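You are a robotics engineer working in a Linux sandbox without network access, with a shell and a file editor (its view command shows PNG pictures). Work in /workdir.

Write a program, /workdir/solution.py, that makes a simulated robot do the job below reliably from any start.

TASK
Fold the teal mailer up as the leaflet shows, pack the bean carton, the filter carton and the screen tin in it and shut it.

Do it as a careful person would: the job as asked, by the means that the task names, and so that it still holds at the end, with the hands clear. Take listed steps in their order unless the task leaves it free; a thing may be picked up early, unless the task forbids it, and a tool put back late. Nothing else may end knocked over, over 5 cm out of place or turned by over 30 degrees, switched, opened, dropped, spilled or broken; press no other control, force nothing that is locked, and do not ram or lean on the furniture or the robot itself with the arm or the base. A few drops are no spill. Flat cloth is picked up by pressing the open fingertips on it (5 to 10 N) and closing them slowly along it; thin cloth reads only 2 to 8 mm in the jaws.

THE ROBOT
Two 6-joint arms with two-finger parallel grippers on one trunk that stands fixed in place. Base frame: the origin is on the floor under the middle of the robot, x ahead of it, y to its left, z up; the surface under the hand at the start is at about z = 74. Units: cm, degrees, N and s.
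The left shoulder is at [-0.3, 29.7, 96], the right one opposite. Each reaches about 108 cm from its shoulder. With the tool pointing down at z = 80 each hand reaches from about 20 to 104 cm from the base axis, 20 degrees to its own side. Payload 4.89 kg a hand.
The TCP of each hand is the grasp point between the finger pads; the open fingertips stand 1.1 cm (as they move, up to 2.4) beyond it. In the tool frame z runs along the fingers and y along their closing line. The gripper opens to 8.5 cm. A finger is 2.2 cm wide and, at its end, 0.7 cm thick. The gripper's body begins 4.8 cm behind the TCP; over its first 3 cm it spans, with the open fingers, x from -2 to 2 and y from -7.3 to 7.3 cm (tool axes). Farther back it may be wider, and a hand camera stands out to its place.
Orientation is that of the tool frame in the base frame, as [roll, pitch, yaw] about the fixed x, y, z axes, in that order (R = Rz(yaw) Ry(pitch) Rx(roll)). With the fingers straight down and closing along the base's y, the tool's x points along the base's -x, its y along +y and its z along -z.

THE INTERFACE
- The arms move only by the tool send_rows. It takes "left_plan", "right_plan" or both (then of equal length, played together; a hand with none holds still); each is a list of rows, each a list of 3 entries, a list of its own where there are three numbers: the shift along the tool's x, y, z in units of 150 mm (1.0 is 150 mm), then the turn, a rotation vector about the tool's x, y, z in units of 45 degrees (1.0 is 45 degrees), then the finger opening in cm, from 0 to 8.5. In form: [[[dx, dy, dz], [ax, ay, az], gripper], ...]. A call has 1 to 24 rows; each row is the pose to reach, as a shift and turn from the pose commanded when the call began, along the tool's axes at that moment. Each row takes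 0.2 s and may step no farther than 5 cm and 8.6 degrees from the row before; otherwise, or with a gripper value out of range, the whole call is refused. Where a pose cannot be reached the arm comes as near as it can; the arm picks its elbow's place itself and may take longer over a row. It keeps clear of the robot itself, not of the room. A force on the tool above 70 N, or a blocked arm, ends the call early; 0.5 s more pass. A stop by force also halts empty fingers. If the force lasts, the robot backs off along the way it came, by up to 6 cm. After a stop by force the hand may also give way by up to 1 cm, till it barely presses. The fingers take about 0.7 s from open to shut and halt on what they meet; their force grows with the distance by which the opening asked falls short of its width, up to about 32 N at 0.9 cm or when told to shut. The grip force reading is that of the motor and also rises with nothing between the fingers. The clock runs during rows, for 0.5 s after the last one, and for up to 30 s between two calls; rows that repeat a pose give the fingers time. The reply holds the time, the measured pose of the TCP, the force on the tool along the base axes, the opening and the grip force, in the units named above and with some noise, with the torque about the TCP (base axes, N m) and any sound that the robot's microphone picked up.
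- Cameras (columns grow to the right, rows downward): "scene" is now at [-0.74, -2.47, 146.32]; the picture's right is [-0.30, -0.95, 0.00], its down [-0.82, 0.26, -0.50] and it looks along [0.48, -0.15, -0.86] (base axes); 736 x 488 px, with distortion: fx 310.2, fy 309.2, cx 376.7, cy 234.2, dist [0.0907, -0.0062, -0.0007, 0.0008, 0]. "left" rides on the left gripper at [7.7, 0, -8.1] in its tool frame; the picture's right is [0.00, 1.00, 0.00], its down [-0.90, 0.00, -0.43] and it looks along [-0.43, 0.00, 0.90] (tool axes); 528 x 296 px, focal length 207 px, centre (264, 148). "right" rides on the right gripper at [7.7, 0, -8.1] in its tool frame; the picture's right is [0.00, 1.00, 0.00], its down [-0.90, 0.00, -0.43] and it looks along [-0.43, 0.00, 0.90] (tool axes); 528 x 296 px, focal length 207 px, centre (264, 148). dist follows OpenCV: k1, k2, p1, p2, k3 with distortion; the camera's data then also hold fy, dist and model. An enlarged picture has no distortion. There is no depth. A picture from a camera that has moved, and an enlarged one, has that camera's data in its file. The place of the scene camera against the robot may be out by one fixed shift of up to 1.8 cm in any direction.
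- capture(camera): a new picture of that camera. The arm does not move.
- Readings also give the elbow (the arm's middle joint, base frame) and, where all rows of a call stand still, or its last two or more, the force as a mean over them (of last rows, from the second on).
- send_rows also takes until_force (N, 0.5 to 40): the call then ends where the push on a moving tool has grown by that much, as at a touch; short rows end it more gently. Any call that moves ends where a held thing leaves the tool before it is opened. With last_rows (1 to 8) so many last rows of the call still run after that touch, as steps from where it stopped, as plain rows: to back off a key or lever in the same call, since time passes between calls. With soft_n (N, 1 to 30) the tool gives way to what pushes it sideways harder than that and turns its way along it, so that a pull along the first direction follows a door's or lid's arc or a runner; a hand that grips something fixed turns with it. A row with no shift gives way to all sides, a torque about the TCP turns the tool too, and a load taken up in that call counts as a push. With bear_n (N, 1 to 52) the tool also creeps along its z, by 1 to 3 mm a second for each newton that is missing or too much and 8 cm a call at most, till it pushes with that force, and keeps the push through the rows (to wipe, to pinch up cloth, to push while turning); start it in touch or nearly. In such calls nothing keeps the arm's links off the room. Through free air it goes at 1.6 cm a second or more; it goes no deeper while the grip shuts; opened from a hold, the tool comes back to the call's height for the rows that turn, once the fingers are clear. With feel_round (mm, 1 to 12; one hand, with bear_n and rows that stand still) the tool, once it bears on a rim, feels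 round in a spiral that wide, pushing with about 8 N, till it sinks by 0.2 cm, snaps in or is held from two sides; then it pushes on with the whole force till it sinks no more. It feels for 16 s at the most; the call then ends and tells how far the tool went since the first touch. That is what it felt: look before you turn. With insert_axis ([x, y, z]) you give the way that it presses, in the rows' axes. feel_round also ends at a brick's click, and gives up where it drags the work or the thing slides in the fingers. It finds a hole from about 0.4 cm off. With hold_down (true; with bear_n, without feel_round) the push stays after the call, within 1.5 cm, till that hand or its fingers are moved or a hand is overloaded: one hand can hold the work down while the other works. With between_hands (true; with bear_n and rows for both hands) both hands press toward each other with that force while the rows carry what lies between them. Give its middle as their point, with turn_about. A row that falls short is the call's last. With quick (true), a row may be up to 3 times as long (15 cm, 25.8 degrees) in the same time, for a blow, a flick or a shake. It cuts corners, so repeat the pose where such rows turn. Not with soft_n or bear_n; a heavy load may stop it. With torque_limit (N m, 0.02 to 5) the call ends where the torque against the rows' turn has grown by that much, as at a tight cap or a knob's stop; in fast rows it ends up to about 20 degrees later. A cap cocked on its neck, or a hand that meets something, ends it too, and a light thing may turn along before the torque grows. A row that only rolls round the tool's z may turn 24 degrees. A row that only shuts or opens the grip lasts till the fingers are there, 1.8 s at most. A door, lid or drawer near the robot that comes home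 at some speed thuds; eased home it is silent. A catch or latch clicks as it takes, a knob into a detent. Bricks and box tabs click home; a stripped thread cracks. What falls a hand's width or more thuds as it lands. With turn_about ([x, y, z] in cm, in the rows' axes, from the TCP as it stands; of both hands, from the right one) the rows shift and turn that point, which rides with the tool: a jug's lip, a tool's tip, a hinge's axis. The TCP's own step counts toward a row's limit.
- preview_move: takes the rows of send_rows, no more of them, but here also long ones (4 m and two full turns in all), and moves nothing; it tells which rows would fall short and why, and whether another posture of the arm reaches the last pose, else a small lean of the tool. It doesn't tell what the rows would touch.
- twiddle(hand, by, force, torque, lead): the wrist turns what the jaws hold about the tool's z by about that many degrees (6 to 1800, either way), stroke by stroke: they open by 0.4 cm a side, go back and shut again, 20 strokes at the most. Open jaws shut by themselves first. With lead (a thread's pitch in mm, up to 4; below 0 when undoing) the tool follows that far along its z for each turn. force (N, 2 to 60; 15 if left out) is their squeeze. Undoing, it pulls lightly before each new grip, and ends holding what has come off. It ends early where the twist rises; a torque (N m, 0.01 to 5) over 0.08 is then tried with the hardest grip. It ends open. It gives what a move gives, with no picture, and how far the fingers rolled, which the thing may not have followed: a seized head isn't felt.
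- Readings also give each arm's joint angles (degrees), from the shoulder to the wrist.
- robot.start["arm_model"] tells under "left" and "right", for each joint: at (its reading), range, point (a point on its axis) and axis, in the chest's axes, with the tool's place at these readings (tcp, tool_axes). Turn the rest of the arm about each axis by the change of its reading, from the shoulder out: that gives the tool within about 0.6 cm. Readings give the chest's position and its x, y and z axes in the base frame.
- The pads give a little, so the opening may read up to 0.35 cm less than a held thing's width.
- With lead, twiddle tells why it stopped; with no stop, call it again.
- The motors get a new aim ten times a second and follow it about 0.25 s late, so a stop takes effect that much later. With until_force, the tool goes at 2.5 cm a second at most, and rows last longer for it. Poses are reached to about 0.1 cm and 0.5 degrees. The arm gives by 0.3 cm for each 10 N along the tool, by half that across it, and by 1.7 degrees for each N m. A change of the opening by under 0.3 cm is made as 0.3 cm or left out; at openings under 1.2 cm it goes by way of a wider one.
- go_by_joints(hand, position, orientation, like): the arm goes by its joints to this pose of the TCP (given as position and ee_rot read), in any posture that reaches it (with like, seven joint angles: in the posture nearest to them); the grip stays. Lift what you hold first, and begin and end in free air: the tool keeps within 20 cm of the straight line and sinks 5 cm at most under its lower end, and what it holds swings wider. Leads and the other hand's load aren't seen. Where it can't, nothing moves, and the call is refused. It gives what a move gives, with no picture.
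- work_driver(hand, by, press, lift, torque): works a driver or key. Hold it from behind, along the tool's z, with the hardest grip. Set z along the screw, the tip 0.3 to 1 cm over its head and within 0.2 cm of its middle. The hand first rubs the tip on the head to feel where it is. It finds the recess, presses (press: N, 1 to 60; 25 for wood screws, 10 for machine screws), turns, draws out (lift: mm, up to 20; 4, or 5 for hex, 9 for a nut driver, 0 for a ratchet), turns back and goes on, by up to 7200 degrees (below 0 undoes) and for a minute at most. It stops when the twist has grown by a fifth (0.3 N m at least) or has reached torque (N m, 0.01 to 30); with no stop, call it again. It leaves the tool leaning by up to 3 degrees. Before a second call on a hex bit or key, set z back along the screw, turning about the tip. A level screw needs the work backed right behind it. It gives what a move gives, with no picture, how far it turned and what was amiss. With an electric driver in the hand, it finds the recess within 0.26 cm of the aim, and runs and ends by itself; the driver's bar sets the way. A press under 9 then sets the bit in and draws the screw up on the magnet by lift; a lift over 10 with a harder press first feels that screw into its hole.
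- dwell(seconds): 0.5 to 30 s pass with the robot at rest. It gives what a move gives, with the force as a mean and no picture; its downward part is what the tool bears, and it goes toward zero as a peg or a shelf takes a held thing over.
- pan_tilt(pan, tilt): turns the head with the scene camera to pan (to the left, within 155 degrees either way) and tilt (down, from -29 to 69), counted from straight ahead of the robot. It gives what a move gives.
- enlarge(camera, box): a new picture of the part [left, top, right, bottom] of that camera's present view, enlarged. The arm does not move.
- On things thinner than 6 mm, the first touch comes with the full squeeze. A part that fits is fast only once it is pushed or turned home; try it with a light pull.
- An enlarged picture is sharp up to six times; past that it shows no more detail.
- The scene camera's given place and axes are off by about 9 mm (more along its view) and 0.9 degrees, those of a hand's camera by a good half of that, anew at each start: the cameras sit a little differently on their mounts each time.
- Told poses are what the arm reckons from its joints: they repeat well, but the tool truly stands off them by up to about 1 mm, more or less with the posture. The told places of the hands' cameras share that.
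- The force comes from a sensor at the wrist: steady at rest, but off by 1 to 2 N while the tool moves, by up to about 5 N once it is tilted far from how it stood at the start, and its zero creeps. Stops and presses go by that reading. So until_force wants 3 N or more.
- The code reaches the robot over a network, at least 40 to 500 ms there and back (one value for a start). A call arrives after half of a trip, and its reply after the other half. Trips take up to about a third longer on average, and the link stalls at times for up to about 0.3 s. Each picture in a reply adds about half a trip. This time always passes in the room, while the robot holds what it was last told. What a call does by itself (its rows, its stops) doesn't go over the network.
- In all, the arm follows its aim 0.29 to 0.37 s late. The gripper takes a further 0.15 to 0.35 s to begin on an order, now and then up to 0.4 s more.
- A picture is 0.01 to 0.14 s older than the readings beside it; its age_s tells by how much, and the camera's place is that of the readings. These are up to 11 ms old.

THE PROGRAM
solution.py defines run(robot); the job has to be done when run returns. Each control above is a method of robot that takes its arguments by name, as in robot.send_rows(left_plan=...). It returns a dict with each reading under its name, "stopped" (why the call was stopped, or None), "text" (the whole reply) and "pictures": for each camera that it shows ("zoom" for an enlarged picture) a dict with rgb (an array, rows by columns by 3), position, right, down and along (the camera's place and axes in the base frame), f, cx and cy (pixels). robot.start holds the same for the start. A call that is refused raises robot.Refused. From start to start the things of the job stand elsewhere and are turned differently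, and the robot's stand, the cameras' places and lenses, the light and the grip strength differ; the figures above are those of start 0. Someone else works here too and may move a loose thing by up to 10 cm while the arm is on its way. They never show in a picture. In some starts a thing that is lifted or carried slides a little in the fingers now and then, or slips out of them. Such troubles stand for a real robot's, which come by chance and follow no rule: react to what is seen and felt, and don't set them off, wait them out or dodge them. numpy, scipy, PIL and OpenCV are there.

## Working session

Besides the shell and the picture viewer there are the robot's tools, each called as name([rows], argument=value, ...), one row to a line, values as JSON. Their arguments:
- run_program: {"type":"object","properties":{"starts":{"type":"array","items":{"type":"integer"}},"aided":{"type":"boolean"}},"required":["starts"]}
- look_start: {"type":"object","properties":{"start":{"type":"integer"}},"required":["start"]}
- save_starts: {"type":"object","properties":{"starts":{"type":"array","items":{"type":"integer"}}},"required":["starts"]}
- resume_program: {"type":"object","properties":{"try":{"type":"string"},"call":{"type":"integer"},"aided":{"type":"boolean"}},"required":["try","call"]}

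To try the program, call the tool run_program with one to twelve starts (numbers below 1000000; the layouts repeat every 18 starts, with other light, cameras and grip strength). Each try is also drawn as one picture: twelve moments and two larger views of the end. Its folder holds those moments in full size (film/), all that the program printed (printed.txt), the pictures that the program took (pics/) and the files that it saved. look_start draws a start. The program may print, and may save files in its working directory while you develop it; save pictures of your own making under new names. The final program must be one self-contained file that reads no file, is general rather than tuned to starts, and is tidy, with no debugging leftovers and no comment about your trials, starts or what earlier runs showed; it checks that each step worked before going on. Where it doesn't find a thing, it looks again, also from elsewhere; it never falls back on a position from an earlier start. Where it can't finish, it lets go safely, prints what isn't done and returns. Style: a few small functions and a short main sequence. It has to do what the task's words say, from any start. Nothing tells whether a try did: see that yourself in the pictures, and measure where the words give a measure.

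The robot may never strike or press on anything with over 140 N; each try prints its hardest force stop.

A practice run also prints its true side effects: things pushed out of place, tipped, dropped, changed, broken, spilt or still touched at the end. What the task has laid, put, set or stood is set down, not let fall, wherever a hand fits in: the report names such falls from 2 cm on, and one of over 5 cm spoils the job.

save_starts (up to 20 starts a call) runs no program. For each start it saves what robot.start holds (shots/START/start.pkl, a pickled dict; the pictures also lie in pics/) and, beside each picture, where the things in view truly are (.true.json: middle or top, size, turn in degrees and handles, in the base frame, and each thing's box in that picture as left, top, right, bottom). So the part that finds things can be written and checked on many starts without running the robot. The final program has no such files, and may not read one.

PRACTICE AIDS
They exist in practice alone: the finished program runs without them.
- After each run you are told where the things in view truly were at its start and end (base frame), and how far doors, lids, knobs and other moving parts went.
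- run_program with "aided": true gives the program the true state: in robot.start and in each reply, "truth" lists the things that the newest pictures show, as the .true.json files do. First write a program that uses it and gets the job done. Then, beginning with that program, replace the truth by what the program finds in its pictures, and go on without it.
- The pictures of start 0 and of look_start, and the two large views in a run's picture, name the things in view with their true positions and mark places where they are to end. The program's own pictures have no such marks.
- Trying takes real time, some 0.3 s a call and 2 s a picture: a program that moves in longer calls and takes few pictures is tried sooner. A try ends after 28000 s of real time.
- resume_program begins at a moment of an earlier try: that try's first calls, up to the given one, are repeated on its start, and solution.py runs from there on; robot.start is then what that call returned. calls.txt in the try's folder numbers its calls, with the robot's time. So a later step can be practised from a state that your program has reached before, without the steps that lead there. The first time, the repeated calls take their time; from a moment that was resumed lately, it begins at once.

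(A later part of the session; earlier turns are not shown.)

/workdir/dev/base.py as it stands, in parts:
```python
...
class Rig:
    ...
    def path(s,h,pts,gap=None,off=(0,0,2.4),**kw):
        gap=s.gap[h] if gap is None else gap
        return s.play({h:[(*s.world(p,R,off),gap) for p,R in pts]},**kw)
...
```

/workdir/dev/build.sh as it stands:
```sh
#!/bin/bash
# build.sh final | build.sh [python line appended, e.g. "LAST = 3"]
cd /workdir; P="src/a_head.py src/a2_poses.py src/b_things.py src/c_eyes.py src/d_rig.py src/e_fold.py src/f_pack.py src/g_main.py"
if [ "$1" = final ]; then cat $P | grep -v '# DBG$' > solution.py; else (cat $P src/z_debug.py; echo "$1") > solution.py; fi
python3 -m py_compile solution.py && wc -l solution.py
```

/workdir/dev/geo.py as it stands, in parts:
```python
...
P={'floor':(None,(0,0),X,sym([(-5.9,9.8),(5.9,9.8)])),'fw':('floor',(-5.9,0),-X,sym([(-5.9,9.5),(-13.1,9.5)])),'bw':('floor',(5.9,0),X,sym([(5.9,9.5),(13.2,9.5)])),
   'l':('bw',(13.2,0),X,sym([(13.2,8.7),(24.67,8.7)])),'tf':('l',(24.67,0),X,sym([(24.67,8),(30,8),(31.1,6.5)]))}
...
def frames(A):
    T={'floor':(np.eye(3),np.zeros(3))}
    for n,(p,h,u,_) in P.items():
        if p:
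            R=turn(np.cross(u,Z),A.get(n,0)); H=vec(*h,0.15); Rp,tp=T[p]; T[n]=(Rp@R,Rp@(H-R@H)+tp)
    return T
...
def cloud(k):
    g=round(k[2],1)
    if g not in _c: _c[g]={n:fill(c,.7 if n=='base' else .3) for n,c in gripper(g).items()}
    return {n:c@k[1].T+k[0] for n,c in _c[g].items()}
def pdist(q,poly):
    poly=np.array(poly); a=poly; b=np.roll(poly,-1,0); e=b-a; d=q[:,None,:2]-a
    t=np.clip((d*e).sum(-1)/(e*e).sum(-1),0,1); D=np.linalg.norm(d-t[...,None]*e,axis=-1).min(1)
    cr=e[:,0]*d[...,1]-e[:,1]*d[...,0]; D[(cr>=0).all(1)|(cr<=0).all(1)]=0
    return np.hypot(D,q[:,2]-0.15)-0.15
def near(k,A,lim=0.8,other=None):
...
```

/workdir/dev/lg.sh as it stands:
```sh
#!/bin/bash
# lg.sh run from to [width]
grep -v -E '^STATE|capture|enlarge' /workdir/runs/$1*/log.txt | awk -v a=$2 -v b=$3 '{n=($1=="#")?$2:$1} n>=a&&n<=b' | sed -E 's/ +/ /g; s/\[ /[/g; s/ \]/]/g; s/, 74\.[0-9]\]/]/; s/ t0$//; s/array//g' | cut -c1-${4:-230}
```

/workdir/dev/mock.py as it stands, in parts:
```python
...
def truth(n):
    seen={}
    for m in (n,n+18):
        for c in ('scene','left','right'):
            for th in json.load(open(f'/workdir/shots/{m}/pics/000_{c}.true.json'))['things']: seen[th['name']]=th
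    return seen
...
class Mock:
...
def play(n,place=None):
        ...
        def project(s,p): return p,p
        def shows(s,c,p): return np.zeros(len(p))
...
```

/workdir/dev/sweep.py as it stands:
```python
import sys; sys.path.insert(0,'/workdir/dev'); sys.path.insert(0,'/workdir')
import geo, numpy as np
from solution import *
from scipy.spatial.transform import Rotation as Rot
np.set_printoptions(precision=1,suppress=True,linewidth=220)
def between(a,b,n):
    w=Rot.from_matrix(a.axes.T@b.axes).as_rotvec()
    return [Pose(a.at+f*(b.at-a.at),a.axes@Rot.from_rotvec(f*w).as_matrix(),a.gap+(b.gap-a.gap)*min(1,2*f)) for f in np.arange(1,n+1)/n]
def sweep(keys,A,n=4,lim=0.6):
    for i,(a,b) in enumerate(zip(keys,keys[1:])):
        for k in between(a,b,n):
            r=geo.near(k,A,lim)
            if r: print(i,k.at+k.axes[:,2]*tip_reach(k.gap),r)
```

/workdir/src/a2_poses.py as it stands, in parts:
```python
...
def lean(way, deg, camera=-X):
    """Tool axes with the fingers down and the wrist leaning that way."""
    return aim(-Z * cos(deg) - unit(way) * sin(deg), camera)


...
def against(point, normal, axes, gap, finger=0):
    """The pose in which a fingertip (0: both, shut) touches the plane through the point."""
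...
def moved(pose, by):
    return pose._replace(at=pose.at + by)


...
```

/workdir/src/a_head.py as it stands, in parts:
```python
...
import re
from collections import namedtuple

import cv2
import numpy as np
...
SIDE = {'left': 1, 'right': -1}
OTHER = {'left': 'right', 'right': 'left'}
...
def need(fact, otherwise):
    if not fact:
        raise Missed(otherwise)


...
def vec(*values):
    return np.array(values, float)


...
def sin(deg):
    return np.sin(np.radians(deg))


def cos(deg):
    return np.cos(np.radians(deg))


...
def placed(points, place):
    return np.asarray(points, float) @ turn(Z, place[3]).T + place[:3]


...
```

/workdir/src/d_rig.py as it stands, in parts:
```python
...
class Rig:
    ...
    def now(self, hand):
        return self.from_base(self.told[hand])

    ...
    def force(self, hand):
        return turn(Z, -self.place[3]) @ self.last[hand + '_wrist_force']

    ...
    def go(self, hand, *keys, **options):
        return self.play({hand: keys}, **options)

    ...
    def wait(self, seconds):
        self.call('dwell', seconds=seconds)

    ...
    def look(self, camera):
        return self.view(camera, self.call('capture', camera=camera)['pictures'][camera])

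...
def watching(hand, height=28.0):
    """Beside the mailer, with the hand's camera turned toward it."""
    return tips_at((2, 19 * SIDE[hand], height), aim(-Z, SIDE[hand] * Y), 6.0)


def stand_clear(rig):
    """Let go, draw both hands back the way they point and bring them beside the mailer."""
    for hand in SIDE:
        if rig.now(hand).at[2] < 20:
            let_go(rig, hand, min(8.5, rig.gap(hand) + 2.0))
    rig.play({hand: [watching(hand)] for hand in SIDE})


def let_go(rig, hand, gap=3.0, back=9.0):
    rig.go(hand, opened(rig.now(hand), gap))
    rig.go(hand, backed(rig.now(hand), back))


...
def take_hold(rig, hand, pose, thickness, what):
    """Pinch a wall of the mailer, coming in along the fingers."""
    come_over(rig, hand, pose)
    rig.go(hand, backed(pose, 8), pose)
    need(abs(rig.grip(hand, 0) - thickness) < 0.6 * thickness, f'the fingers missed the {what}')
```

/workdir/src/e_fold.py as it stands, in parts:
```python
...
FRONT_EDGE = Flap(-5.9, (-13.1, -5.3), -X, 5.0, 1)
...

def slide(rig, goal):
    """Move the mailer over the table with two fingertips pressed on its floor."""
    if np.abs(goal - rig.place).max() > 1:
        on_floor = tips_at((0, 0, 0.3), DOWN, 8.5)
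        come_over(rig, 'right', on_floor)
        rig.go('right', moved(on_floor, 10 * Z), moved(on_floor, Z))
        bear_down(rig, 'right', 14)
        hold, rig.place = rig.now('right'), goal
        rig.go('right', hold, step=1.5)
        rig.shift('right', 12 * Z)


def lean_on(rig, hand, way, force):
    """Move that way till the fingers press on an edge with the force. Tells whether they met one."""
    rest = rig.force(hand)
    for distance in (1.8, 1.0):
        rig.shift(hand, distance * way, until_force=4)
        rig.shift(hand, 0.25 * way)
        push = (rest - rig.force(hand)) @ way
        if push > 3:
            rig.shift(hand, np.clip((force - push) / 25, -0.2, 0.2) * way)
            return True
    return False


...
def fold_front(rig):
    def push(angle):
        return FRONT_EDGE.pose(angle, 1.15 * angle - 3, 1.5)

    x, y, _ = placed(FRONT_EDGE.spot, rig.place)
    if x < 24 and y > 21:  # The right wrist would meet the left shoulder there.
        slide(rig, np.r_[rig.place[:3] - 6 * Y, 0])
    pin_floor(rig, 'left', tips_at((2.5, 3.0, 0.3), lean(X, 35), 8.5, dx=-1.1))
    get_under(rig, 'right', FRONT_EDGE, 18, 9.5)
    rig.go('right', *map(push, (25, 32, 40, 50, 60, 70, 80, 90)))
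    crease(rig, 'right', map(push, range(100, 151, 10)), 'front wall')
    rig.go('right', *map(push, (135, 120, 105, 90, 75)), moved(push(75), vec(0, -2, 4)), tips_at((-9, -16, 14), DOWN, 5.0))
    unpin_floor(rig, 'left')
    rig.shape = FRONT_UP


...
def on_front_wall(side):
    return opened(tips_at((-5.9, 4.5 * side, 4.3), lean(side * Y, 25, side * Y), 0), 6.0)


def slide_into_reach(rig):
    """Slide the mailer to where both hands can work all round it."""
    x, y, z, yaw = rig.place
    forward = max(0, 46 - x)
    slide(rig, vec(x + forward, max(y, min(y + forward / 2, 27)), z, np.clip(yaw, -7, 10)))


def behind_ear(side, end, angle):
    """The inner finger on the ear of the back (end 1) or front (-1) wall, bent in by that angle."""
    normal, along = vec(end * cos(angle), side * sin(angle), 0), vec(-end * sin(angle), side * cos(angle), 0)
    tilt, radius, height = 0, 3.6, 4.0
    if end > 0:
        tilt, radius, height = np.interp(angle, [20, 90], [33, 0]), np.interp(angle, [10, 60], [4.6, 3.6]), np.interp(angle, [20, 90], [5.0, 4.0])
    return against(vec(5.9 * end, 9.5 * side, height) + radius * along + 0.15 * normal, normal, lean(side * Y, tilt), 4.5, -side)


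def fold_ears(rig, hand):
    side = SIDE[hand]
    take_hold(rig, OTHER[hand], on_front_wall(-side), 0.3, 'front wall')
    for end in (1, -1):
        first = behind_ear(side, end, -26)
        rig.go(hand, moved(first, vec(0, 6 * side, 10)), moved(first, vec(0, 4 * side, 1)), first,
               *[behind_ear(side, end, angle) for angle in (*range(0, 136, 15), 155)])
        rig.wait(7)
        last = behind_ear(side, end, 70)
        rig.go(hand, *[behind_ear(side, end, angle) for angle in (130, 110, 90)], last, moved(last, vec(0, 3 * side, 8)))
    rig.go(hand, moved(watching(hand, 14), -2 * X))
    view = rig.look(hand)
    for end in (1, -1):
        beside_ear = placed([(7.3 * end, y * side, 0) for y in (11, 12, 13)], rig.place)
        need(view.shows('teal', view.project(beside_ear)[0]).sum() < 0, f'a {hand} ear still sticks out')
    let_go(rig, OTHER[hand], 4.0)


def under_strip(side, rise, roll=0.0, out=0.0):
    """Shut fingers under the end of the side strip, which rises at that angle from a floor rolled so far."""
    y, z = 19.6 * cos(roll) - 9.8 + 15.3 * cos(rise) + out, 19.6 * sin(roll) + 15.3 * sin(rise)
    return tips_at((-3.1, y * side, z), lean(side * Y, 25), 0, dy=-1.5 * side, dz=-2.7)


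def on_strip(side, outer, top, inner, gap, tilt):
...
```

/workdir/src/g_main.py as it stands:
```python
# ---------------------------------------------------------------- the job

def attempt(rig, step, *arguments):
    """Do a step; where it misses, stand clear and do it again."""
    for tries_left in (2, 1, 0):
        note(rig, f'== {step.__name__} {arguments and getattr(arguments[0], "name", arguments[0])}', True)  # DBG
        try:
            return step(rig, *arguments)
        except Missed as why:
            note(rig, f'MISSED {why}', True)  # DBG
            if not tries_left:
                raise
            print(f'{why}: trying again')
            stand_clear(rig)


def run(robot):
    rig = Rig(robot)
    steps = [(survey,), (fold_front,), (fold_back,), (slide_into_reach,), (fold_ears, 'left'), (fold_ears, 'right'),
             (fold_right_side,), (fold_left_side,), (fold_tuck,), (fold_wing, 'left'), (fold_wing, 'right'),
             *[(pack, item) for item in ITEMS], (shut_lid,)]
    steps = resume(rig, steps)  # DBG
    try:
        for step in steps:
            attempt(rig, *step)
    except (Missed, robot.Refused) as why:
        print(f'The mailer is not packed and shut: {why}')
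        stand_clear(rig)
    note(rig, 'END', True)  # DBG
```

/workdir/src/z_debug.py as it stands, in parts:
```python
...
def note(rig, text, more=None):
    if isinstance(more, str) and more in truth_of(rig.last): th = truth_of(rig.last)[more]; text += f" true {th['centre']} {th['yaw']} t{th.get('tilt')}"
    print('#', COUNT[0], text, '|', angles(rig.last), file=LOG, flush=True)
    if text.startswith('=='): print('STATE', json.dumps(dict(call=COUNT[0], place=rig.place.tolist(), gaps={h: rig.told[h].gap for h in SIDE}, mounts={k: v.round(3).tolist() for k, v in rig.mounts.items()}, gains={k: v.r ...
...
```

```bash
cd /workdir; dev/build.sh final; cat > /tmp/e1.py <<'EOF'
exec(open('/workdir/dev/sweep.py').read())
def be(side, angle, wall=None):
    end=1
    normal, along = vec(end * cos(angle), side * sin(angle), 0), vec(-end * sin(angle), side * cos(angle), 0)
    tilt, radius, height, gap = [np.interp(angle,[20,90,105],v) for v in ([38,0,0],[4.6,3.6,3.6],[2.6,3.8,4.0],[0,0,4.5])]
    return against(vec(5.9 * end, 9.5 * side, height) + radius * along + 0.15 * normal, normal, lean(side * Y, tilt), gap, -side)
for wall in (76,86):
  print('wall',wall)
  for a in (-26,*range(0,136,15),155):
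    k=be(1,a)
    # find ear angle at which contact begins
    best=None
    for e in np.arange(175,-40,-1.):
        A=dict(fw=90,bw=wall,l=-29,lbe=e,lfe=-11)
        R,t=geo.frames(A)['lbe']; C=geo.cloud(k)
        d=min((geo.pdist((c-t)@R,geo.P['lbe'][3]).min(),g) for g,c in C.items())
        if d[0]<0.05: best=(e,d[1]); break
    if best:
        A['lbe']=best[0]+2; g=best[1]; c=C[g]; q=(c-t)@R; i=geo.pdist(q,geo.P['lbe'][3]).argmin()
        print(a,'ear',best,'h %.1f r %.1f'%(q[i,0]-5.9,q[i,1]-9.5),geo.near(k,A,0.9))
    else: print(a,'no contact')
EOF
python3 /tmp/e1.py; dev/lg.sh 040_start9 50 66 220;  dev/lg.sh 040_start4 8 40 260
```

```text
914 solution.py
wall 76
-26 ear (np.float64(-6.0), 'fol-') h 5.8 r 4.6 lbe/fol-:0.2 lbe/pad-:0.2 lbe/heel-:0.3 llw/cpl-:-0.1
0 ear (np.float64(13.0), 'fol-') h 4.9 r 5.3 lbe/fol-:0.2 lbe/pad-:0.4 lbe/pad+:0.7
15 ear (np.float64(25.0), 'fol-') h 3.3 r 4.7 lbe/fol-:0.2 lbe/pad-:0.4 lbe/pad+:0.8
30 ear (np.float64(39.0), 'fol-') h 3.2 r 5.0 lbe/fol-:0.2 lbe/pad-:0.5
45 ear (np.float64(52.0), 'fol-') h 3.1 r 5.1 lbe/fol-:0.2 lbe/pad-:0.6
60 ear (np.float64(65.0), 'fol-') h 3.1 r 5.3 lbe/fol-:0.2 lbe/pad-:0.7
75 ear (np.float64(77.0), 'fol-') h 3.1 r 5.2 lbe/fol-:0.2 lbe/heel-:0.7 lbe/pad-:0.8
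90 ear (np.float64(90.0), 'fol-') h 5.2 r 5.3 lbe/fol-:0.1 lbe/heel-:0.4 lbe/spr-:0.5
105 ear (np.float64(101.0), 'fol-') h 3.7 r 3.8 lbe/fol-:0.1 lbe/heel-:0.6 lbe/pad-:0.8
120 ear (np.float64(113.0), 'fol-') h 3.7 r 4.1 lbe/fol-:0.2 lbe/pad-:0.7 lbe/heel-:0.8
135 ear (np.float64(126.0), 'fol-') h 3.8 r 4.4 lbe/fol-:0.2 lbe/pad-:0.6
155 ear (np.float64(143.0), 'fol-') h 4.0 r 4.7 lbe/fol-:0.1 lbe/pad-:0.4
wall 86
-26 ear (np.float64(-17.0), 'fol-') h 5.2 r 5.4 lbe/fol-:0.2 lbe/pad-:0.2 lbe/pad+:0.3 llw/drv-:-0.1 llw/cpl-:-0.1
0 ear (np.float64(4.0), 'fol-') h 5.0 r 5.2 lbe/fol-:0.2 lbe/pad-:0.3 lbe/pad+:0.4 llw/cpl-:0.5
15 ear (np.float64(18.0), 'fol-') h 3.6 r 4.5 lbe/fol-:0.1 lbe/pad-:0.3 lbe/pad+:0.5
30 ear (np.float64(33.0), 'fol-') h 3.6 r 4.7 lbe/fol-:0.2 lbe/pad-:0.4 lbe/pad+:0.8
45 ear (np.float64(47.0), 'fol-') h 3.7 r 4.7 lbe/fol-:0.1 lbe/pad-:0.4
60 ear (np.float64(62.0), 'fol-') h 3.8 r 4.8 lbe/fol-:0.2 lbe/pad-:0.6 llw/small:0.8
75 ear (np.float64(76.0), 'fol-') h 3.9 r 4.9 lbe/fol-:0.2 lbe/heel-:0.8 lbe/pad-:0.8
90 ear (np.float64(91.0), 'fol-') h 4.2 r 2.8 lbe/fol-:0.1 lbe/heel-:0.3 lbe/spr-:0.6
105 ear (np.float64(104.0), 'fol-') h 4.3 r 3.1 lbe/fol-:0.1 lbe/heel-:0.5 lbe/pad-:0.8
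120 ear (np.float64(118.0), 'fol-') h 4.3 r 3.5 lbe/fol-:0.2 lbe/heel-:0.6 lbe/pad-:0.7
135 ear (np.float64(132.0), 'fol-') h 4.4 r 3.8 lbe/fol-:0.2 lbe/pad-:0.6 lbe/heel-:0.7
155 ear (np.float64(151.0), 'fol-') h 4.4 r 4.3 lbe/fol-:0.1 lbe/pad-:0.4 lbe/spr-:0.7
50 t131 unpin_floor:494 r [-1.83 -1.58 2.44] F[-0.9 -0.3 -0.5] g6.08 | bw=76 fw=86 lfe=-11 l=-28 rfe=-11 @[36.9, 11.6] 9 t0 !! ['stopped in row 1 (right hand): the held thing left the tool; the commanded pose is now the 
51 t132 unpin_floor:494 r [-2.17 -1.46 3.85] F[-0.8 -0.1 0.] g6.99 | bw=76 fw=86 lfe=-11 l=-28 rfe=-11 @[36.9, 11.6] 9
52 t134 unpin_floor:496 r [0.86 -5.41 15.8] F[-1.5 -0.3 -1.2] g6.99 | bw=76 fw=86 l=-28 rfe=-11 @[36.9, 11.6] 9
# 52 == slide_into_reach () | bw=76 fw=86 l=-28 rfe=-11 @[36.9, 11.6] 9
53 t136 come_over:441 l [2.16 19. 28.11] F[0.2 -0.1 -0.1] g6.04 r [0.06 -0.03 14.29] F[-0.3 -0.1 -0.7] g8.48 | bw=76 fw=86 lfe=-11 l=-28 rfe=-11 @[36.9, 11.6] 9
# 56 mailer [36.93 11.75 73.95 9.36] seen 168 each [(([0.01, -0.1 , -0.03]), 67), (([-0.01, 0.02, 0.01]), 47), (([0. , 0.09, 0.]), 59)] | bw=76 fw=86 lfe=-11 l=-28 rfe=-11 @[36.9, 11.6] 9
57 t141 slide:504 r [0.04 0.1 1.26] F[-0.9 0.7 -0.6] g8.48 | bw=76 fw=86 lfe=-11 l=-28 rfe=-11 @[36.9, 11.6] 9
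58 t142 bear_down:479 r [0.03 0.08 0.29] F[-0.3 1.1 0.5] g8.52 TOUCH | bw=76 fw=86 lfe=-11 l=-28 rfe=-11 @[36.9, 11.6] 9
59 t144 bear_down:483 r [0.02 0.09 0.25] F[-2.6 -0.8 8.2] g8.55 | bw=76 fw=86 lfe=-11 l=-28 rfe=-11 @[36.9, 11.6] 9
60 t145 bear_down:483 r [0.03 0.1 0.24] F[-3.9 -1.9 13.4] g8.55 | bw=76 fw=86 lfe=-11 l=-28 rfe=-11 @[36.9, 11.6] 9
61 t147 slide:507 r [-8.88 -2.58 0.27] F[-0.7 0. 1.9] g8.52 | bw=74 fw=86 lfe=-11 l=-28 rfe=-11 @[37.7, 12.0] 9 t0 !! ['stops so far: 1, the hardest at 70 N', 'stopped in row 3 (right hand): the force on the tool passed 
# 61 MISSED stopped in row 3 (right hand): the force on the tool passed its limit at 70 N (the readings are from after the stop); the commanded pose is now the measured one | bw=74 fw=86 lfe=-11 l=-28 rfe=-11 @[37.7, 12.
62 t148 let_go:402 r [-8.88 -2.56 0.29] F[-0.5 0.1 2.3] g8.52 | bw=74 fw=86 lfe=-11 l=-28 rfe=-11 @[37.7, 12.0] 9 t0 !! ['stops so far: 1, the hardest at 70 N']
63 t150 let_go:403 r [-8.87 -2.59 9.14] F[-0.5 0.4 -1.] g8.48 | bw=74 fw=86 lfe=-11 l=-28 rfe=-11 @[37.7, 12.0] 9 t0 !! ['stops so far: 1, the hardest at 70 N']
64 t154 stand_clear:398 l [1.91 18.94 28.01] F[0.1 -0.1 0.3] g6.04 r [2. -19. 27.86] F[-0.9 0.8 -0.7] g6.01 | bw=74 l=-28 rfe=-11 @[37.7, 12.0] 9 t0 !! ['stops so far: 1, the hardest at 70 N']
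# 64 == slide_into_reach () | bw=74 l=-28 rfe=-11 @[37.7, 12.0] 9
# 64 == fold_ears left | bw=74 l=-28 rfe=-11 @[37.7, 12.0] 9
65 t156 come_over:441 l [1.92 18.92 28.01] F[0.2 -0.2 0.2] g6.04 r [-5.85 -10.71 17.35] F[-0.9 0.1 0.6] g6.01 | bw=74 fw=86 l=-28 rfe=-11 @[37.7, 12.0] 9 t0 !! ['stops so far: 1, the hardest at 70 N']
# 8 survey [34.54 27.37 74. -24.9] seen 668 each [157, 59, 171, 101, 188] mounts {'scene': ([0.58, -0.15, 0.58, -0.48, 0.2 , 0.08]), 'left': ([-0.22, -0.29, -0.06, 0.2 , 0.18, -0.81]), 'right': ([0.03, 0.76, 1.47, 0.26, -0.41, 0.05])} | @[34.3, 27.3] -25
# 8 == fold_front () | @[34.3, 27.3] -25
9 t22 come_over:441 l [2.04 19.01 28.04] F[0.3 0.3 0.1] g6.04 r [0.04 0. 14.3] F[-0.1 -1. 0.3] g8.51 | @[34.3, 27.3] -25
# 12 mailer [34.53 27.4 74. -24.9] seen 335 each [(([0.02, -0.04, -0.01]), 153), (([-0.04, 0.05, 0.01]), 151), (([0.15, 0.06, -0.3]), 36)] | @[34.3, 27.3] -25
13 t27 slide:504 r [-0.02 0.05 1.29] F[-0.5 -0.4 0.9] g8.51 | @[34.3, 27.3] -25
14 t29 bear_down:479 r [-0.04 0.08 0.3] F[0.5 0.1 2.5] g8.51 TOUCH | @[34.3, 27.3] -25
15 t30 bear_down:483 r [-0.04 0.08 0.28] F[0.5 -2.3 9.4] g8.55 | @[34.3, 27.3] -25
16 t31 bear_down:483 r [-0.04 0.08 0.27] F[0.2 -3. 12.4] g8.55 | @[34.3, 27.3] -25
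17 t33 slide:507 r [0.03 0.23 0.18] F[1.7 3.1 9.2] g8.63 | @[33.9, 24.4] -20
18 t35 slide:508 r [-0.01 0.08 11.75] F[0.7 0.3 0.6] g8.51 | @[33.9, 24.3] -20
19 t39 come_over:441 l [12.61 6.98 15.41] F[0.7 1.1 0.8] g8.51 r [2.12 -19.05 27.97] F[-0.1 0.1 -0.7] g6.04 | @[33.9, 24.3] -20
# 22 mailer [34.07 24.33 73.97 -19.92] seen 421 each [(([0.02, 0.02, 0.01]), 190), (([-0.05, -0.07, -0.05]), 146), (([-0.04, 0.04, 0.14]), 90)] | @[33.9, 24.3] -20
23 t44 pin_floor:488 l [1.54 3.01 2.09] F[0. 0.5 1.2] g8.51 | @[33.9, 24.3] -20
24 t46 pin_floor:489 l [1.51 2.99 0.91] F[1. 0.2 2.6] g8.51 TOUCH | @[33.9, 24.3] -20
25 t49 pin_floor:490 l [1.49 3. 0.83] F[9.4 -0.3 29.7] g8.55 | @[33.9, 24.3] -20
26 t53 get_under:527 r [-12.96 -12.07 6.93] F[0.6 -0.5 -0.2] g5.05 | @[33.9, 24.3] -20
# 26 MISSED a pose is out of reach | @[33.9, 24.3] -20
27 t54 let_go:402 l [1.47 3. 0.83] F[8.6 -0.1 29.9] g8.55 | @[33.9, 24.3] -20
28 t56 let_go:403 l [5.98 2.99 7.29] F[0.2 0.5 0.6] g8.51 | @[33.9, 24.3] -20
29 t57 let_go:402 r [-13.04 -11.99 7.43] F[0.8 -0.5 0.4] g7.11 | @[33.9, 24.3] -20
30 t58 let_go:403 r [-13.03 -11.99 8.32] F[0.2 0.3 -0.2] g7.11 | @[33.9, 24.3] -20
31 t59 let_go:402 l [5.97 3.02 7.28] F[0.1 0.4 0.6] g8.51 | @[33.9, 24.3] -20
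32 t61 let_go:403 l [11.12 3.05 14.63] F[0.1 0.4 0.7] g8.51 | @[33.9, 24.3] -20
33 t62 let_go:402 r [-13.03 -11.99 8.81] F[-0. 0.1 -0.1] g8.51 | @[33.9, 24.3] -20
34 t64 let_go:403 r [-13.03 -12. 9.41] F[-0.1 -0.3 0.2] g8.51 | @[33.9, 24.3] -20
```

```bash
cd /workdir; cat > /tmp/e1.py <<'EOF'
exec(open('/workdir/dev/sweep.py').read())
def be(side, angle, mode):
    end=1
    normal, along = vec(end * cos(angle), side * sin(angle), 0), vec(-end * sin(angle), side * cos(angle), 0)
    if mode=='new': tilt, radius, height, gap = [np.interp(angle,[30,90,105],v) for v in ([52,10,0],[4.4,3.6,3.6],[2.4,3.6,4.0],[0,0,4.5])]
    else: tilt, radius, height,gap = np.interp(angle, [20, 90], [33, 0]), np.interp(angle, [10, 60], [4.6, 3.6]), (4.0 if mode=='old' else np.interp(angle, [20, 90], [5.0, 4.0])),4.5
    return against(vec(5.9 * end, 9.5 * side, height) + radius * along + 0.15 * normal, normal, lean(side * Y, tilt), gap, -side)
for mode,wall in (('old',86),('bad',86),('new',76),('new',86)):
  print(mode,'wall',wall)
  for a in (-30,*range(0,136,15),155) if mode=='new' else (15,30,45,60):
    k=be(1,a,mode)
    best=None
    for e in np.arange(175,-40,-1.):
        A=dict(fw=90,bw=wall,l=-29,lbe=e,lfe=-11)
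        R,t=geo.frames(A)['lbe']; C=geo.cloud(k)
        d=min((geo.pdist((c-t)@R,geo.P['lbe'][3]).min(),g) for g,c in C.items())
        if d[0]<0.05: best=(int(e),d[1]); break
    if best:
        A['lbe']=best[0]+2; g=best[1]; c=C[g]; q=(c-t)@R; i=geo.pdist(q,geo.P['lbe'][3]).argmin()
        print(a,'ear',best,'h %.1f r %.1f'%(q[i,0]-5.9,q[i,1]-9.5),geo.near(k,A,1.5))
    else: print(a,'no contact')
f=be(1,-30,'new')
sweep([watching('left'),moved(f,vec(0,6,10)),moved(f,vec(0,4,1)),f],dict(fw=90,bw=76,l=-29,lfe=-11),lim=1.5)
EOF
python3 /tmp/e1.py
```

```text
old wall 86
15 ear (20, 'fol-') h 5.0 r 4.4 lbe/fol-:0.2 lbe/pad-:0.3 llw/heel-:1.0 llw/cpl-:1.2 lwt/pad+:1.1 liw/pad+:0.6 liw/fol+:0.8 table/pad+:0.9
30 ear (34, 'fol-') h 4.8 r 4.4 lbe/fol-:0.2 lbe/pad-:0.4 llw/heel-:1.3 lwt/pad+:1.4 liw/pad+:1.0 liw/fol+:1.3 table/pad+:1.3
45 ear (48, 'fol-') h 4.7 r 4.4 lbe/fol-:0.1 lbe/pad-:0.5
60 ear (62, 'fol-') h 4.5 r 4.4 lbe/fol-:0.1 lbe/pad-:0.6 llw/small:0.9
bad wall 86
15 ear (20, 'fol-') h 6.0 r 4.4 lbe/fol-:0.1 lbe/pad-:0.3 llw/heel-:0.9 llw/cpl-:1.1
30 ear (35, 'fol-') h 5.7 r 4.4 lbe/fol-:0.2 lbe/pad-:0.4 llw/heel-:1.5
45 ear (49, 'fol-') h 5.3 r 4.4 lbe/fol-:0.2 lbe/pad-:0.5
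60 ear (62, 'fol-') h 5.0 r 4.4 lbe/fol-:0.1 lbe/pad-:0.6 llw/small:1.1
new wall 76
-30 ear (-8, 'fol-') h 5.5 r 5.2 lbe/heel-:0.1 lbe/fol-:0.2 lbe/pad-:0.3 llw/cpl-:0.9 llw/drv-:1.4 table/fol+:1.3
0 ear (12, 'fol-') h 3.5 r 4.3 lbe/fol-:0.2 lbe/pad-:0.4 lbe/pad+:0.7 low/fol+:1.0 low/pad+:1.2 table/fol+:1.3
15 ear (24, 'fol-') h 3.2 r 4.8 lbe/fol-:0.2 lbe/pad-:0.3 lbe/pad+:0.7 low/fol+:1.0 low/pad+:1.2 table/fol+:1.3
30 ear (37, 'fol-') h 2.9 r 5.3 lbe/fol-:0.2 lbe/pad-:0.3 lbe/pad+:0.7 low/fol+:1.0 low/pad+:1.2 table/fol+:1.3
45 ear (51, 'fol-') h 2.9 r 5.3 lbe/fol-:0.2 lbe/pad-:0.4 lbe/pad+:0.9
60 ear (64, 'fol-') h 2.9 r 5.4 lbe/fol-:0.2 lbe/pad-:0.5 lbe/pad+:1.1
75 ear (77, 'fol-') h 3.1 r 5.2 lbe/fol-:0.2 lbe/pad-:0.6 lbe/cpl-:1.2
90 ear (90, 'fol-') h 3.2 r 5.1 lbe/fol-:0.1 lbe/heel-:0.6 lbe/pad-:0.7
105 ear (101, 'fol-') h 3.7 r 3.8 lbe/fol-:0.1 lbe/heel-:0.6 lbe/pad-:0.8
120 ear (113, 'fol-') h 3.7 r 4.1 lbe/fol-:0.2 lbe/pad-:0.7 lbe/heel-:0.8
135 ear (126, 'fol-') h 3.8 r 4.4 lbe/fol-:0.2 lbe/pad-:0.6 lbe/heel-:1.0
155 ear (143, 'fol-') h 4.0 r 4.7 lbe/fol-:0.1 lbe/pad-:0.4 lbe/spr-:1.1
new wall 86
-30 ear (-18, 'fol-') h 5.3 r 5.4 lbe/fol-:0.2 lbe/pad-:0.3 lbe/heel-:0.3 llw/cpl-:0.7 llw/drv-:0.9 table/fol+:1.3
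0 ear (3, 'fol-') h 4.3 r 5.2 lbe/fol-:0.1 lbe/pad-:0.2 lbe/pad+:0.3 low/fol+:1.0 low/pad+:1.2 table/fol+:1.3
15 ear (18, 'fol-') h 3.5 r 4.6 lbe/fol-:0.2 lbe/pad-:0.2 lbe/pad+:0.4 low/fol+:1.0 low/pad+:1.2 table/fol+:1.3
30 ear (32, 'pad-') h 2.4 r 4.8 lbe/pad-:0.2 lbe/fol-:0.2 lbe/pad+:0.5 low/fol+:1.0 low/pad+:1.2 table/fol+:1.3
45 ear (47, 'fol-') h 3.6 r 4.9 lbe/fol-:0.2 lbe/pad-:0.3 lbe/pad+:0.7
60 ear (62, 'fol-') h 3.7 r 4.9 lbe/fol-:0.2 lbe/pad-:0.5 lbe/pad+:1.1 llw/small:1.4
75 ear (76, 'fol-') h 3.9 r 4.9 lbe/fol-:0.2 lbe/pad-:0.6 lbe/cpl-:1.2 llw/small:1.1
90 ear (91, 'fol-') h 4.1 r 2.8 lbe/fol-:0.1 lbe/heel-:0.6 lbe/pad-:0.7
105 ear (104, 'fol-') h 4.3 r 3.1 lbe/fol-:0.1 lbe/heel-:0.5 lbe/pad-:0.8
120 ear (118, 'fol-') h 4.3 r 3.5 lbe/fol-:0.2 lbe/heel-:0.6 lbe/pad-:0.7
135 ear (132, 'fol-') h 4.4 r 3.8 lbe/fol-:0.2 lbe/pad-:0.6 lbe/heel-:0.7
155 ear (151, 'fol-') h 4.4 r 4.3 bw/spr-:1.5 l/small:1.4 l/spr-:1.5 lbe/fol-:0.1 lbe/pad-:0.4 lbe/spr-:0.7 llw/small:1.4
2 [ 9.2 15.9  2.8] lbe/fol-:1.2 lbe/pad-:1.3
2 [ 9.2 14.9  2.6] lbe/fol-:0.9 lbe/pad-:1.1 lbe/pad+:1.4
2 [ 9.2 13.9  2.3] lbe/fol-:0.8 lbe/pad-:1.0 lbe/pad+:1.2
2 [ 9.2 12.9  2.1] lbe/spr-:0.4 lbe/heel-:0.5 lbe/fol-:0.7 llw/cpl-:0.9 llw/drv-:1.4 table/fol+:1.3
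```

```bash
cd /workdir; python3 - <<'EOF'
import re
p='src/e_fold.py'; s=open(p).read()
a=s.index('def slide(rig, goal):'); b=s.index('def lean_on(')
s=s[:a]+s[b:]
s=s.replace('''    x, y, _ = placed(FRONT_EDGE.spot, rig.place)
    if x < 24 and y > 21:  # The right wrist would meet the left shoulder there.
        slide(rig, np.r_[rig.place[:3] - 6 * Y, 0])
''','')
a=s.index('def slide_into_reach(rig):'); b=s.index('def under_strip(')
s=s[:a]+'''def slide_into_reach(rig):
    """Slide the mailer, which one hand holds, to where both hands can work all round it."""
    x, y, z, yaw = rig.place
    forward = max(0, 46 - x)
    goal = vec(x + forward, max(y, min(y + forward / 2, 27)), z, np.clip(yaw, -7, 10))
    if np.abs(goal - rig.place).max() > 1:
        poses, rig.place = {hand: [rig.now(hand)] for hand in SIDE}, goal
        rig.play(poses, step=1.5)


def behind_ear(side, end, angle):
    """The inner finger on the ear of the back (end 1) or front (-1) wall, bent in by that angle.

    The back ear is pushed low down, or the wall would rise with it and dig it into the side strip.
    """
    normal, along = vec(end * cos(angle), side * sin(angle), 0), vec(-end * sin(angle), side * cos(angle), 0)
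    tilt, radius, height, gap = 0, 3.6, 4.0, 4.5
    if end > 0:
        tilt, radius, height, gap = (np.interp(angle, (30, 90, 105), values) for values in ((52, 10, 0), (4.4, 3.6, 3.6), (2.4, 3.6, 4.0), (0, 0, 4.5)))
    return against(vec(5.9 * end, 9.5 * side, height) + radius * along + 0.15 * normal, normal, lean(side * Y, tilt), gap, -side)


def fold_ear(rig, hand, end):
    side = SIDE[hand]
    first, last = behind_ear(side, end, -28), behind_ear(side, end, 70)
    rig.go(hand, moved(first, vec(0, 6 * side, 10)), moved(first, vec(0, 4 * side, 1)), first, *[behind_ear(side, end, angle) for angle in (0, 15, 30)])
    for angles in ((45,), (60, 75)):
        rig.go(hand, *[behind_ear(side, end, angle) for angle in angles])
        need(np.linalg.norm(rig.force(hand)) < 9, f'a {hand} ear jams')
    rig.go(hand, *[behind_ear(side, end, angle) for angle in (90, 105, 120, 135, 155)])
    rig.wait(7)
    rig.go(hand, *[behind_ear(side, end, angle) for angle in (130, 110, 90)], last, moved(last, vec(0, 3 * side, 8)))


def fold_ears(rig, hand):
    side = SIDE[hand]
    take_hold(rig, OTHER[hand], on_front_wall(-side), 0.3, 'front wall')
    slide_into_reach(rig)
    for end in (1, -1):
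        fold_ear(rig, hand, end)
    rig.go(hand, moved(watching(hand, 14), -2 * X))
    view = rig.look(hand)
    for end in (1, -1):
        behind = placed([(7.6 * end, y * side, 0) for y in (10, 10.6, 11.2)], rig.place)
        note(rig, f'ear check {view.shows("teal", view.project(behind)[0])}')  # DBG
        need(view.shows('teal', view.project(behind)[0]).sum() < 0, f'a {hand} ear still sticks out')
    let_go(rig, OTHER[hand], 4.0)


'''+s[b:]
open(p,'w').write(s)
p='src/g_main.py'; s=open(p).read()
s=s.replace("(slide_into_reach,), ","")
open(p,'w').write(s)
p='src/d_rig.py'; s=open(p).read()
s=s.replace('''        if rig.now(hand).at[2] < 20:
            let_go(rig, hand, min(8.5, rig.gap(hand) + 2.0))
    rig.play({hand: [watching(hand)] for hand in SIDE})
''','''        if rig.now(hand).at[2] < 20:
            with suppress(Missed):
                let_go(rig, hand, min(8.5, rig.gap(hand) + 2.0))
    with suppress(Missed):
        rig.play({hand: [watching(hand)] for hand in SIDE})
''')
open(p,'w').write(s)
p='src/a_head.py'; s=open(p).read()
s=s.replace("from collections import namedtuple\n","from collections import namedtuple\nfrom contextlib import suppress\n")
open(p,'w').write(s)
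EOF
dev/build.sh final; python3 dev/mock.py
```

```text
916 solution.py
time [492, 488, 492, 489, 492, 489, 488, 491, 492, 490, 491, 490, 488, 489, 487, 489, 490, 488] calls 238
fold_front:548>get_under:515 arms shoulder-cam : 4(-1.3)
fold_front:548>get_under:515 r chest : 4(0.3)
fold_front:548>get_under:515 arms upper-w3 : 4(-0.9)
fold_front:548>get_under:515 r mast : 4(1.9)
fold_front:548>get_under:515 arms upper-w2 : 4(-0.2)
fold_front:548>get_under:516 r mast : 4(1.8)
fold_front:548>get_under:516 r chest : 4(0.7)
fold_front:548>get_under:516 arms upper-w2 : 4(1.0)
fold_front:548>get_under:517 r mast : 4(1.8)
fold_front:548>get_under:517 r chest : 4(0.7)
fold_front:548>get_under:517 arms upper-w2 : 4(0.9)
fold_front:548>lean_on:503 r mast : 4(2.0)
fold_front:548>lean_on:503 r chest : 4(1.4)
fold_front:548>lean_on:503 arms upper-w2 : 4(1.6)
fold_front:548>lean_on:504 r mast : 4(2.1)
fold_front:548>lean_on:504 r chest : 4(1.6)
fold_front:548>lean_on:504 arms upper-w2 : 4(1.8)
fold_front:548>lean_on:507 r mast : 4(2.1)
fold_front:548>lean_on:507 r chest : 4(1.7)
fold_front:548>lean_on:507 arms upper-w2 : 4(1.9)
fold_front:548>get_under:529 r mast : 4(2.2)
fold_front:548>get_under:529 r chest : 4(1.7)
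fold_front:548>get_under:529 arms upper-w2 : 4(1.3)
fold_front:548>get_under:530 r mast : 4(2.5)
fold_front:548>get_under:530 r chest : 4(0.6)
fold_front:548>get_under:530 arms upper-w3 : 4(0.4)
fold_front:548>get_under:530 arms upper-w2 : 4(1.7)
fold_front:549 r mast : 4(2.5)
fold_front:549 r chest : 4(1.8)
fold_front:549 arms upper-w2 : 4(1.2)
fold_front:549 arms upper-w3 : 4(0.7)
fold_front:550>crease:538 arms upper-w3 : 4(1.8)
fold_front:550>crease:538 r mast : 4(3.4)
fold_front:551 r mast : 4(3.7)
fold_front:551 arms upper-w3 : 4(-1.3)
fold_front:551 arms shoulder-cam : 4(1.7)
fold_front:552>unpin_floor:494 arms shoulder-cam : 4(1.7)
fold_front:552>unpin_floor:496 arms shoulder-cam : 4(0.8)
fold_back:564>come_over:441 arms shoulder-cam : 4(0.1)
fold_back:564>pin_floor:488 arms shoulder-cam : 4(0.3)
fold_back:564>pin_floor:488 r mast : 4(3.6)
fold_back:564>pin_floor:488 arms shoulder-w2 : 4(0.2)
fold_back:564>pin_floor:489 r mast : 4(3.5)
fold_back:564>pin_floor:489 arms shoulder-w2 : 4(-0.2)
fold_back:564>pin_floor:490 r mast : 4(3.5)
fold_back:564>pin_floor:490 arms shoulder-w2 : 4(-0.2)
fold_back:565>get_under:515 arms shoulder-w2 : 4(0.0)
fold_back:569 arms upper-w3 : 4(0.2)
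fold_back:569 arms shoulder-w2 : 4(-1.1)
fold_back:571>unpin_floor:494 r mast : 4(3.7)
fold_back:571>unpin_floor:494 arms shoulder-w2 : 4(0.7)
fold_back:571>unpin_floor:496 arms shoulder-cam : 4(0.4)
fold_ears:617>come_over:441 arms shoulder-cam : 4(-0.7)
fold_ears:617>come_over:441 arms shoulder-link : 4(0.3)
fold_ears:617>take_hold:448 arms shoulder-link : 4(-0.2)
fold_ears:617>take_hold:448 arms shoulder-w3 : 4(1.9)
fold_ears:617>take_hold:449 arms shoulder-w3 : 4(1.9)
fold_ears:620>fold_ear:606 r glass0 : 4(0.1) 16(1.9)
fold_ears:620>fold_ear:606 r glass2 : 4(2.0) 13(1.3)
fold_ears:620>fold_ear:606 r glass1 : 7(2.3)
fold_right_side:703 l leaflet : 4(1.1)
pack:837>pick_up:814 r j2 : 0(2.6)
pack:837>pick_up:815 r j2 : 0(1.4)
pack:837>pick_up:816 r j2 : 0(1.4)
pack:837>pick_up:815 r glass6 : 0(2.1) 12(2.1) 14(2.2)
pack:837>pick_up:814 r glass2 : 1(1.8) 6(2.4) 9(0.6) 12(0.0)
pack:837>pick_up:815 r glass2 : 1(1.8) 6(2.4) 7(1.8) 9(0.6) 12(0.0)
pack:837>pick_up:816 r glass2 : 1(2.2) 7(1.8) 9(0.9) 12(0.0)
pack:837>pick_up:814 r glass6 : 12(2.1)
pack:837>pick_up:816 r glass6 : 12(2.3)
pack:837>pick_up:808 r glass2 : 12(2.4)
pack:839 r glass2 : 9(1.1) 12(0.5)
```

```bash
cd /workdir; cat > /tmp/o1.py <<'EOF'
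import sys; sys.path.insert(0,'/workdir/dev')
import mock, numpy as np, geo
np.set_printoptions(precision=1,suppress=True,linewidth=220)
for n in range(18):
    t=mock.truth(n); m=t['teal mailer']; x,y=m['centre'][:2]; yaw=m['yaw']+90
    f=max(0,46-x); g=(x+f,max(y,min(y+f/2,27)),np.clip(yaw,-7,10)); c,s=np.cos(np.radians(g[2])),np.sin(np.radians(g[2]))
    rel=lambda p:np.array([c*(p[0]-g[0])+s*(p[1]-g[1]),-s*(p[0]-g[0])+c*(p[1]-g[1])])
    print(n,np.array([x,y,yaw]),np.array(g),*[f"{k.split()[0]}{rel(t[k]['centre'])}" for k in ('bean carton','filter carton','screen tin','brew glass')], 'leaf',t.get('mailer leaflet',{}).get('centre'))
t=mock.truth(12)
for k,v in t.items():
    if 'mailer' not in k or k=='mailer leaflet': print(k,v.get('centre'),v.get('size'),v.get('yaw'))
EOF
python3 /tmp/o1.py
```

```text
0 [ 36.6   3.5 -21. ] [46.   8.2 -7. ] bean[ -8.8 -40. ] filter[  0.4 -34.7] screen[ 14.  -38.1] brew[ 15.3 -50.2] leaf [83.7, 6.1, 87.3]
1 [45.8 -4.3 17. ] [46.  -4.2 10. ] bean[-11.1 -28.1] filter[  9.  -31.3] screen[ 18.  -21.6] brew[ 12. -42.] leaf None
2 [34.7 18.6 15. ] [46.  24.2 10. ] bean[-15.  -45.9] filter[  0.9 -40.2] screen[-13.2 -38.1] brew[ -1.1 -58.5] leaf [83.1, 21.6, 87.3]
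3 [53.8 15.4 21. ] [53.8 15.4 10. ] bean[-11.6 -29. ] filter[  7.3 -32.8] screen[ 16.9 -18.2] brew[  8.4 -46.1] leaf None
4 [ 34.3  27.3 -25. ] [46.  27.3 -7. ] bean[ -0.2 -40.2] filter[ 15.8 -25.4] screen[  3.4 -29.5] brew[ 10.9 -54.9] leaf [77.7, 20.3, 87.3]
5 [56.6  9.1 26. ] [56.6  9.1 10. ] bean[-16.9 -20.9] filter[ -8.1 -32.2] screen[ 16.6 -32.2] brew[  5.  -49.2] leaf None
6 [ 45.7  12.1 -13. ] [46.  12.2 -7. ] bean[ -3.2 -37.9] filter[ 14.  -24.5] screen[ 11.1 -42.8] brew[ 20.8 -53.6] leaf None
7 [38.2 20.2  7. ] [46.  24.1  7. ] bean[ -9.7 -37.4] filter[  1.1 -35.1] screen[  6.9 -20.5] brew[  3.2 -48.4] leaf [82.7, 25.0, 87.3]
8 [44.  18.3  4. ] [46.  19.3  4. ] bean[ -5.2 -39.1] filter[ 25.8 -25.9] screen[ 12.9 -33.2] brew[ 15.4 -54. ] leaf None
9 [37.  11.6  8. ] [46.  16.1  8. ] bean[ -1.2 -37.4] filter[ -4.8 -46. ] screen[-17.1 -38.5] brew[  6.4 -56. ] leaf None
10 [45.3  8.1 18. ] [46.   8.5 10. ] bean[-12.2 -29.7] filter[ 20.2 -31.4] screen[ -3.9 -40.8] brew[  9.8 -54.5] leaf None
11 [53.9 26.1 12. ] [53.9 26.1 10. ] bean[ -7.4 -40.7] filter[-12.5 -25.2] screen[ 12.8 -24.4] brew[  6.5 -56.6] leaf None
12 [52.1  4.2  3. ] [52.1  4.2  3. ] bean[-14.3 -22.7] filter[ 15.3 -33.7] screen[  0.1 -34.1] brew[ 10.7 -43.3] leaf None
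13 [ 41.1  25.8 -16. ] [46. 27. -7.] bean[ 16.2 -26.5] filter[ -5.  -36.7] screen[  8.9 -39.5] brew[ 20.8 -53.4] leaf [87.6, 24.7, 87.3]
14 [45.3 11.8  5. ] [46.  12.2  5. ] bean[ 20.5 -41.4] filter[  9.9 -29.5] screen[ -0.7 -32.9] brew[ 14.6 -52.1] leaf None
15 [ 43.   11.9 -10. ] [46.  13.4 -7. ] bean[-10.2 -38.3] filter[  8.8 -28. ] screen[-14.5 -24.7] brew[ 15.4 -50.4] leaf [84.4, 13.2, 87.3]
16 [40.8 27.4  3. ] [46.  27.4  3. ] bean[ -2.2 -39.1] filter[  7.6 -29.7] screen[ 10.9 -40.3] brew[  6.2 -56.3] leaf [84.4, 23.9, 87.3]
17 [42.7  2.4  8. ] [46.  4.  8.] bean[-10.9 -33.1] filter[  9.1 -22.1] screen[ 11.5 -34.8] brew[  7.3 -49. ] leaf [87.9, 7.6, 87.3]
bean carton [39.0, -19.2, 74.9] [9.5, 5.5, 1.9] -98.0
filter carton [69.1, -28.7, 74.8] [7.5, 5.2, 1.7] -165.0
screen tin [54.0, -29.8, 74.8] [5.6, 5.6, 1.7] -68.0
brew glass [65.1, -38.5, 79.0] [5.2, 5.2, 8.4] -90.0
coffee flask [55.1, -38.6, 77.9] [5.8, 5.8, 7.8] -90.0
water tank [65.1, -47.7, 79.6] [5.8, 5.8, 9.6] -90.0
glass rack [65.1, -43.1, 75.7] [16.8, 7.2, 3.4] -90.0
drip sieve [55.1, -48.1, 74.7] [5.5, 5.5, 1.5] -90.0
tank lid [45.1, -48.1, 74.8] [5.8, 5.8, 1.6] -90.0
flask funnel [45.1, -38.6, 74.8] [5.2, 5.2, 1.7] -90.0
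```

```bash
cd /workdir; sed -i 's/((52, 10, 0), (4.4/((45, 10, 0), (4.4/; s/behind_ear(side, end, -28)/behind_ear(side, end, -26)/; s/moved(first, vec(0, 6 \* side, 10)), moved(first, vec(0, 4 \* side, 1)), first, \*\[behind_ear/moved(first, vec(0, 6 * side, 10)), moved(first, vec(0, 3.5 * side, 2)), first, *[behind_ear/' src/e_fold.py; dev/build.sh final; cat > /tmp/e2.py <<'EOF'
exec(open('/workdir/dev/sweep.py').read())
f=behind_ear(1,1,-26)
sweep([watching('left'),moved(f,vec(0,6,10)),moved(f,vec(0,3.5,2)),f],dict(fw=90,bw=75,l=-29,lfe=-11),lim=1.2)
for a,w in ((-13,77),(0,79),(15,83),(30,86),(45,86),(60,84)): print(a,geo.near(behind_ear(1,1,a),dict(fw=90,bw=w,l=-29,lbe=a+14),1.3))
EOF
python3 /tmp/e2.py; python3 dev/mock.py 4 7 13 16 11 1 12| grep -E "fold_ear|time"
```

```text
916 solution.py
2 [ 9.  15.8  3.6] lbe/fol-:0.6 lbe/pad-:0.8
2 [ 9.  14.9  3.1] lbe/fol-:0.4 lbe/pad-:0.7 lbe/pad+:1.0
2 [ 9.  14.1  2.6] lbe/fol-:0.4 lbe/pad-:0.6 lbe/pad+:0.9 llw/cpl-:1.1
2 [ 9.  13.2  2.1] lbe/heel-:0.2 lbe/fol-:0.4 lbe/spr-:0.4 llw/cpl-:0.4
-13 lbe/fol-:-0.1 lbe/pad-:0.1 lbe/pad+:0.4 llw/cpl-:1.2
0 lbe/fol-:0.3 lbe/pad-:0.5 lbe/pad+:0.8 low/fol+:1.3 low/pad+:1.3
15 lbe/fol-:0.7 lbe/pad-:0.8 lbe/pad+:1.1 low/fol+:1.3 low/pad+:1.3
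30 lbe/fol-:1.0 lbe/pad-:1.0 low/fol+:1.3 low/pad+:1.3
45 lbe/fol-:1.0 lbe/pad-:1.2
60 lbe/fol-:1.0
time [491, 490, 488, 490, 490, 488, 488] calls 238
fold_ears:617>come_over:441 arms shoulder-cam : 4(-0.7)
fold_ears:617>come_over:441 arms shoulder-link : 4(0.3)
fold_ears:617>take_hold:448 arms shoulder-link : 4(-0.2)
fold_ears:617>take_hold:448 arms shoulder-w3 : 4(1.9)
fold_ears:617>take_hold:449 arms shoulder-w3 : 4(1.9)
```

```bash
cd /workdir; sed -i 's/moved(first, vec(0, 3.5 \* side, 2)), first, \*\[behind_ear/moved(first, vec(0.8, 3.5 * side, 2)), first, *[behind_ear/' src/e_fold.py; dev/build.sh ""
```

```text
961 solution.py
```

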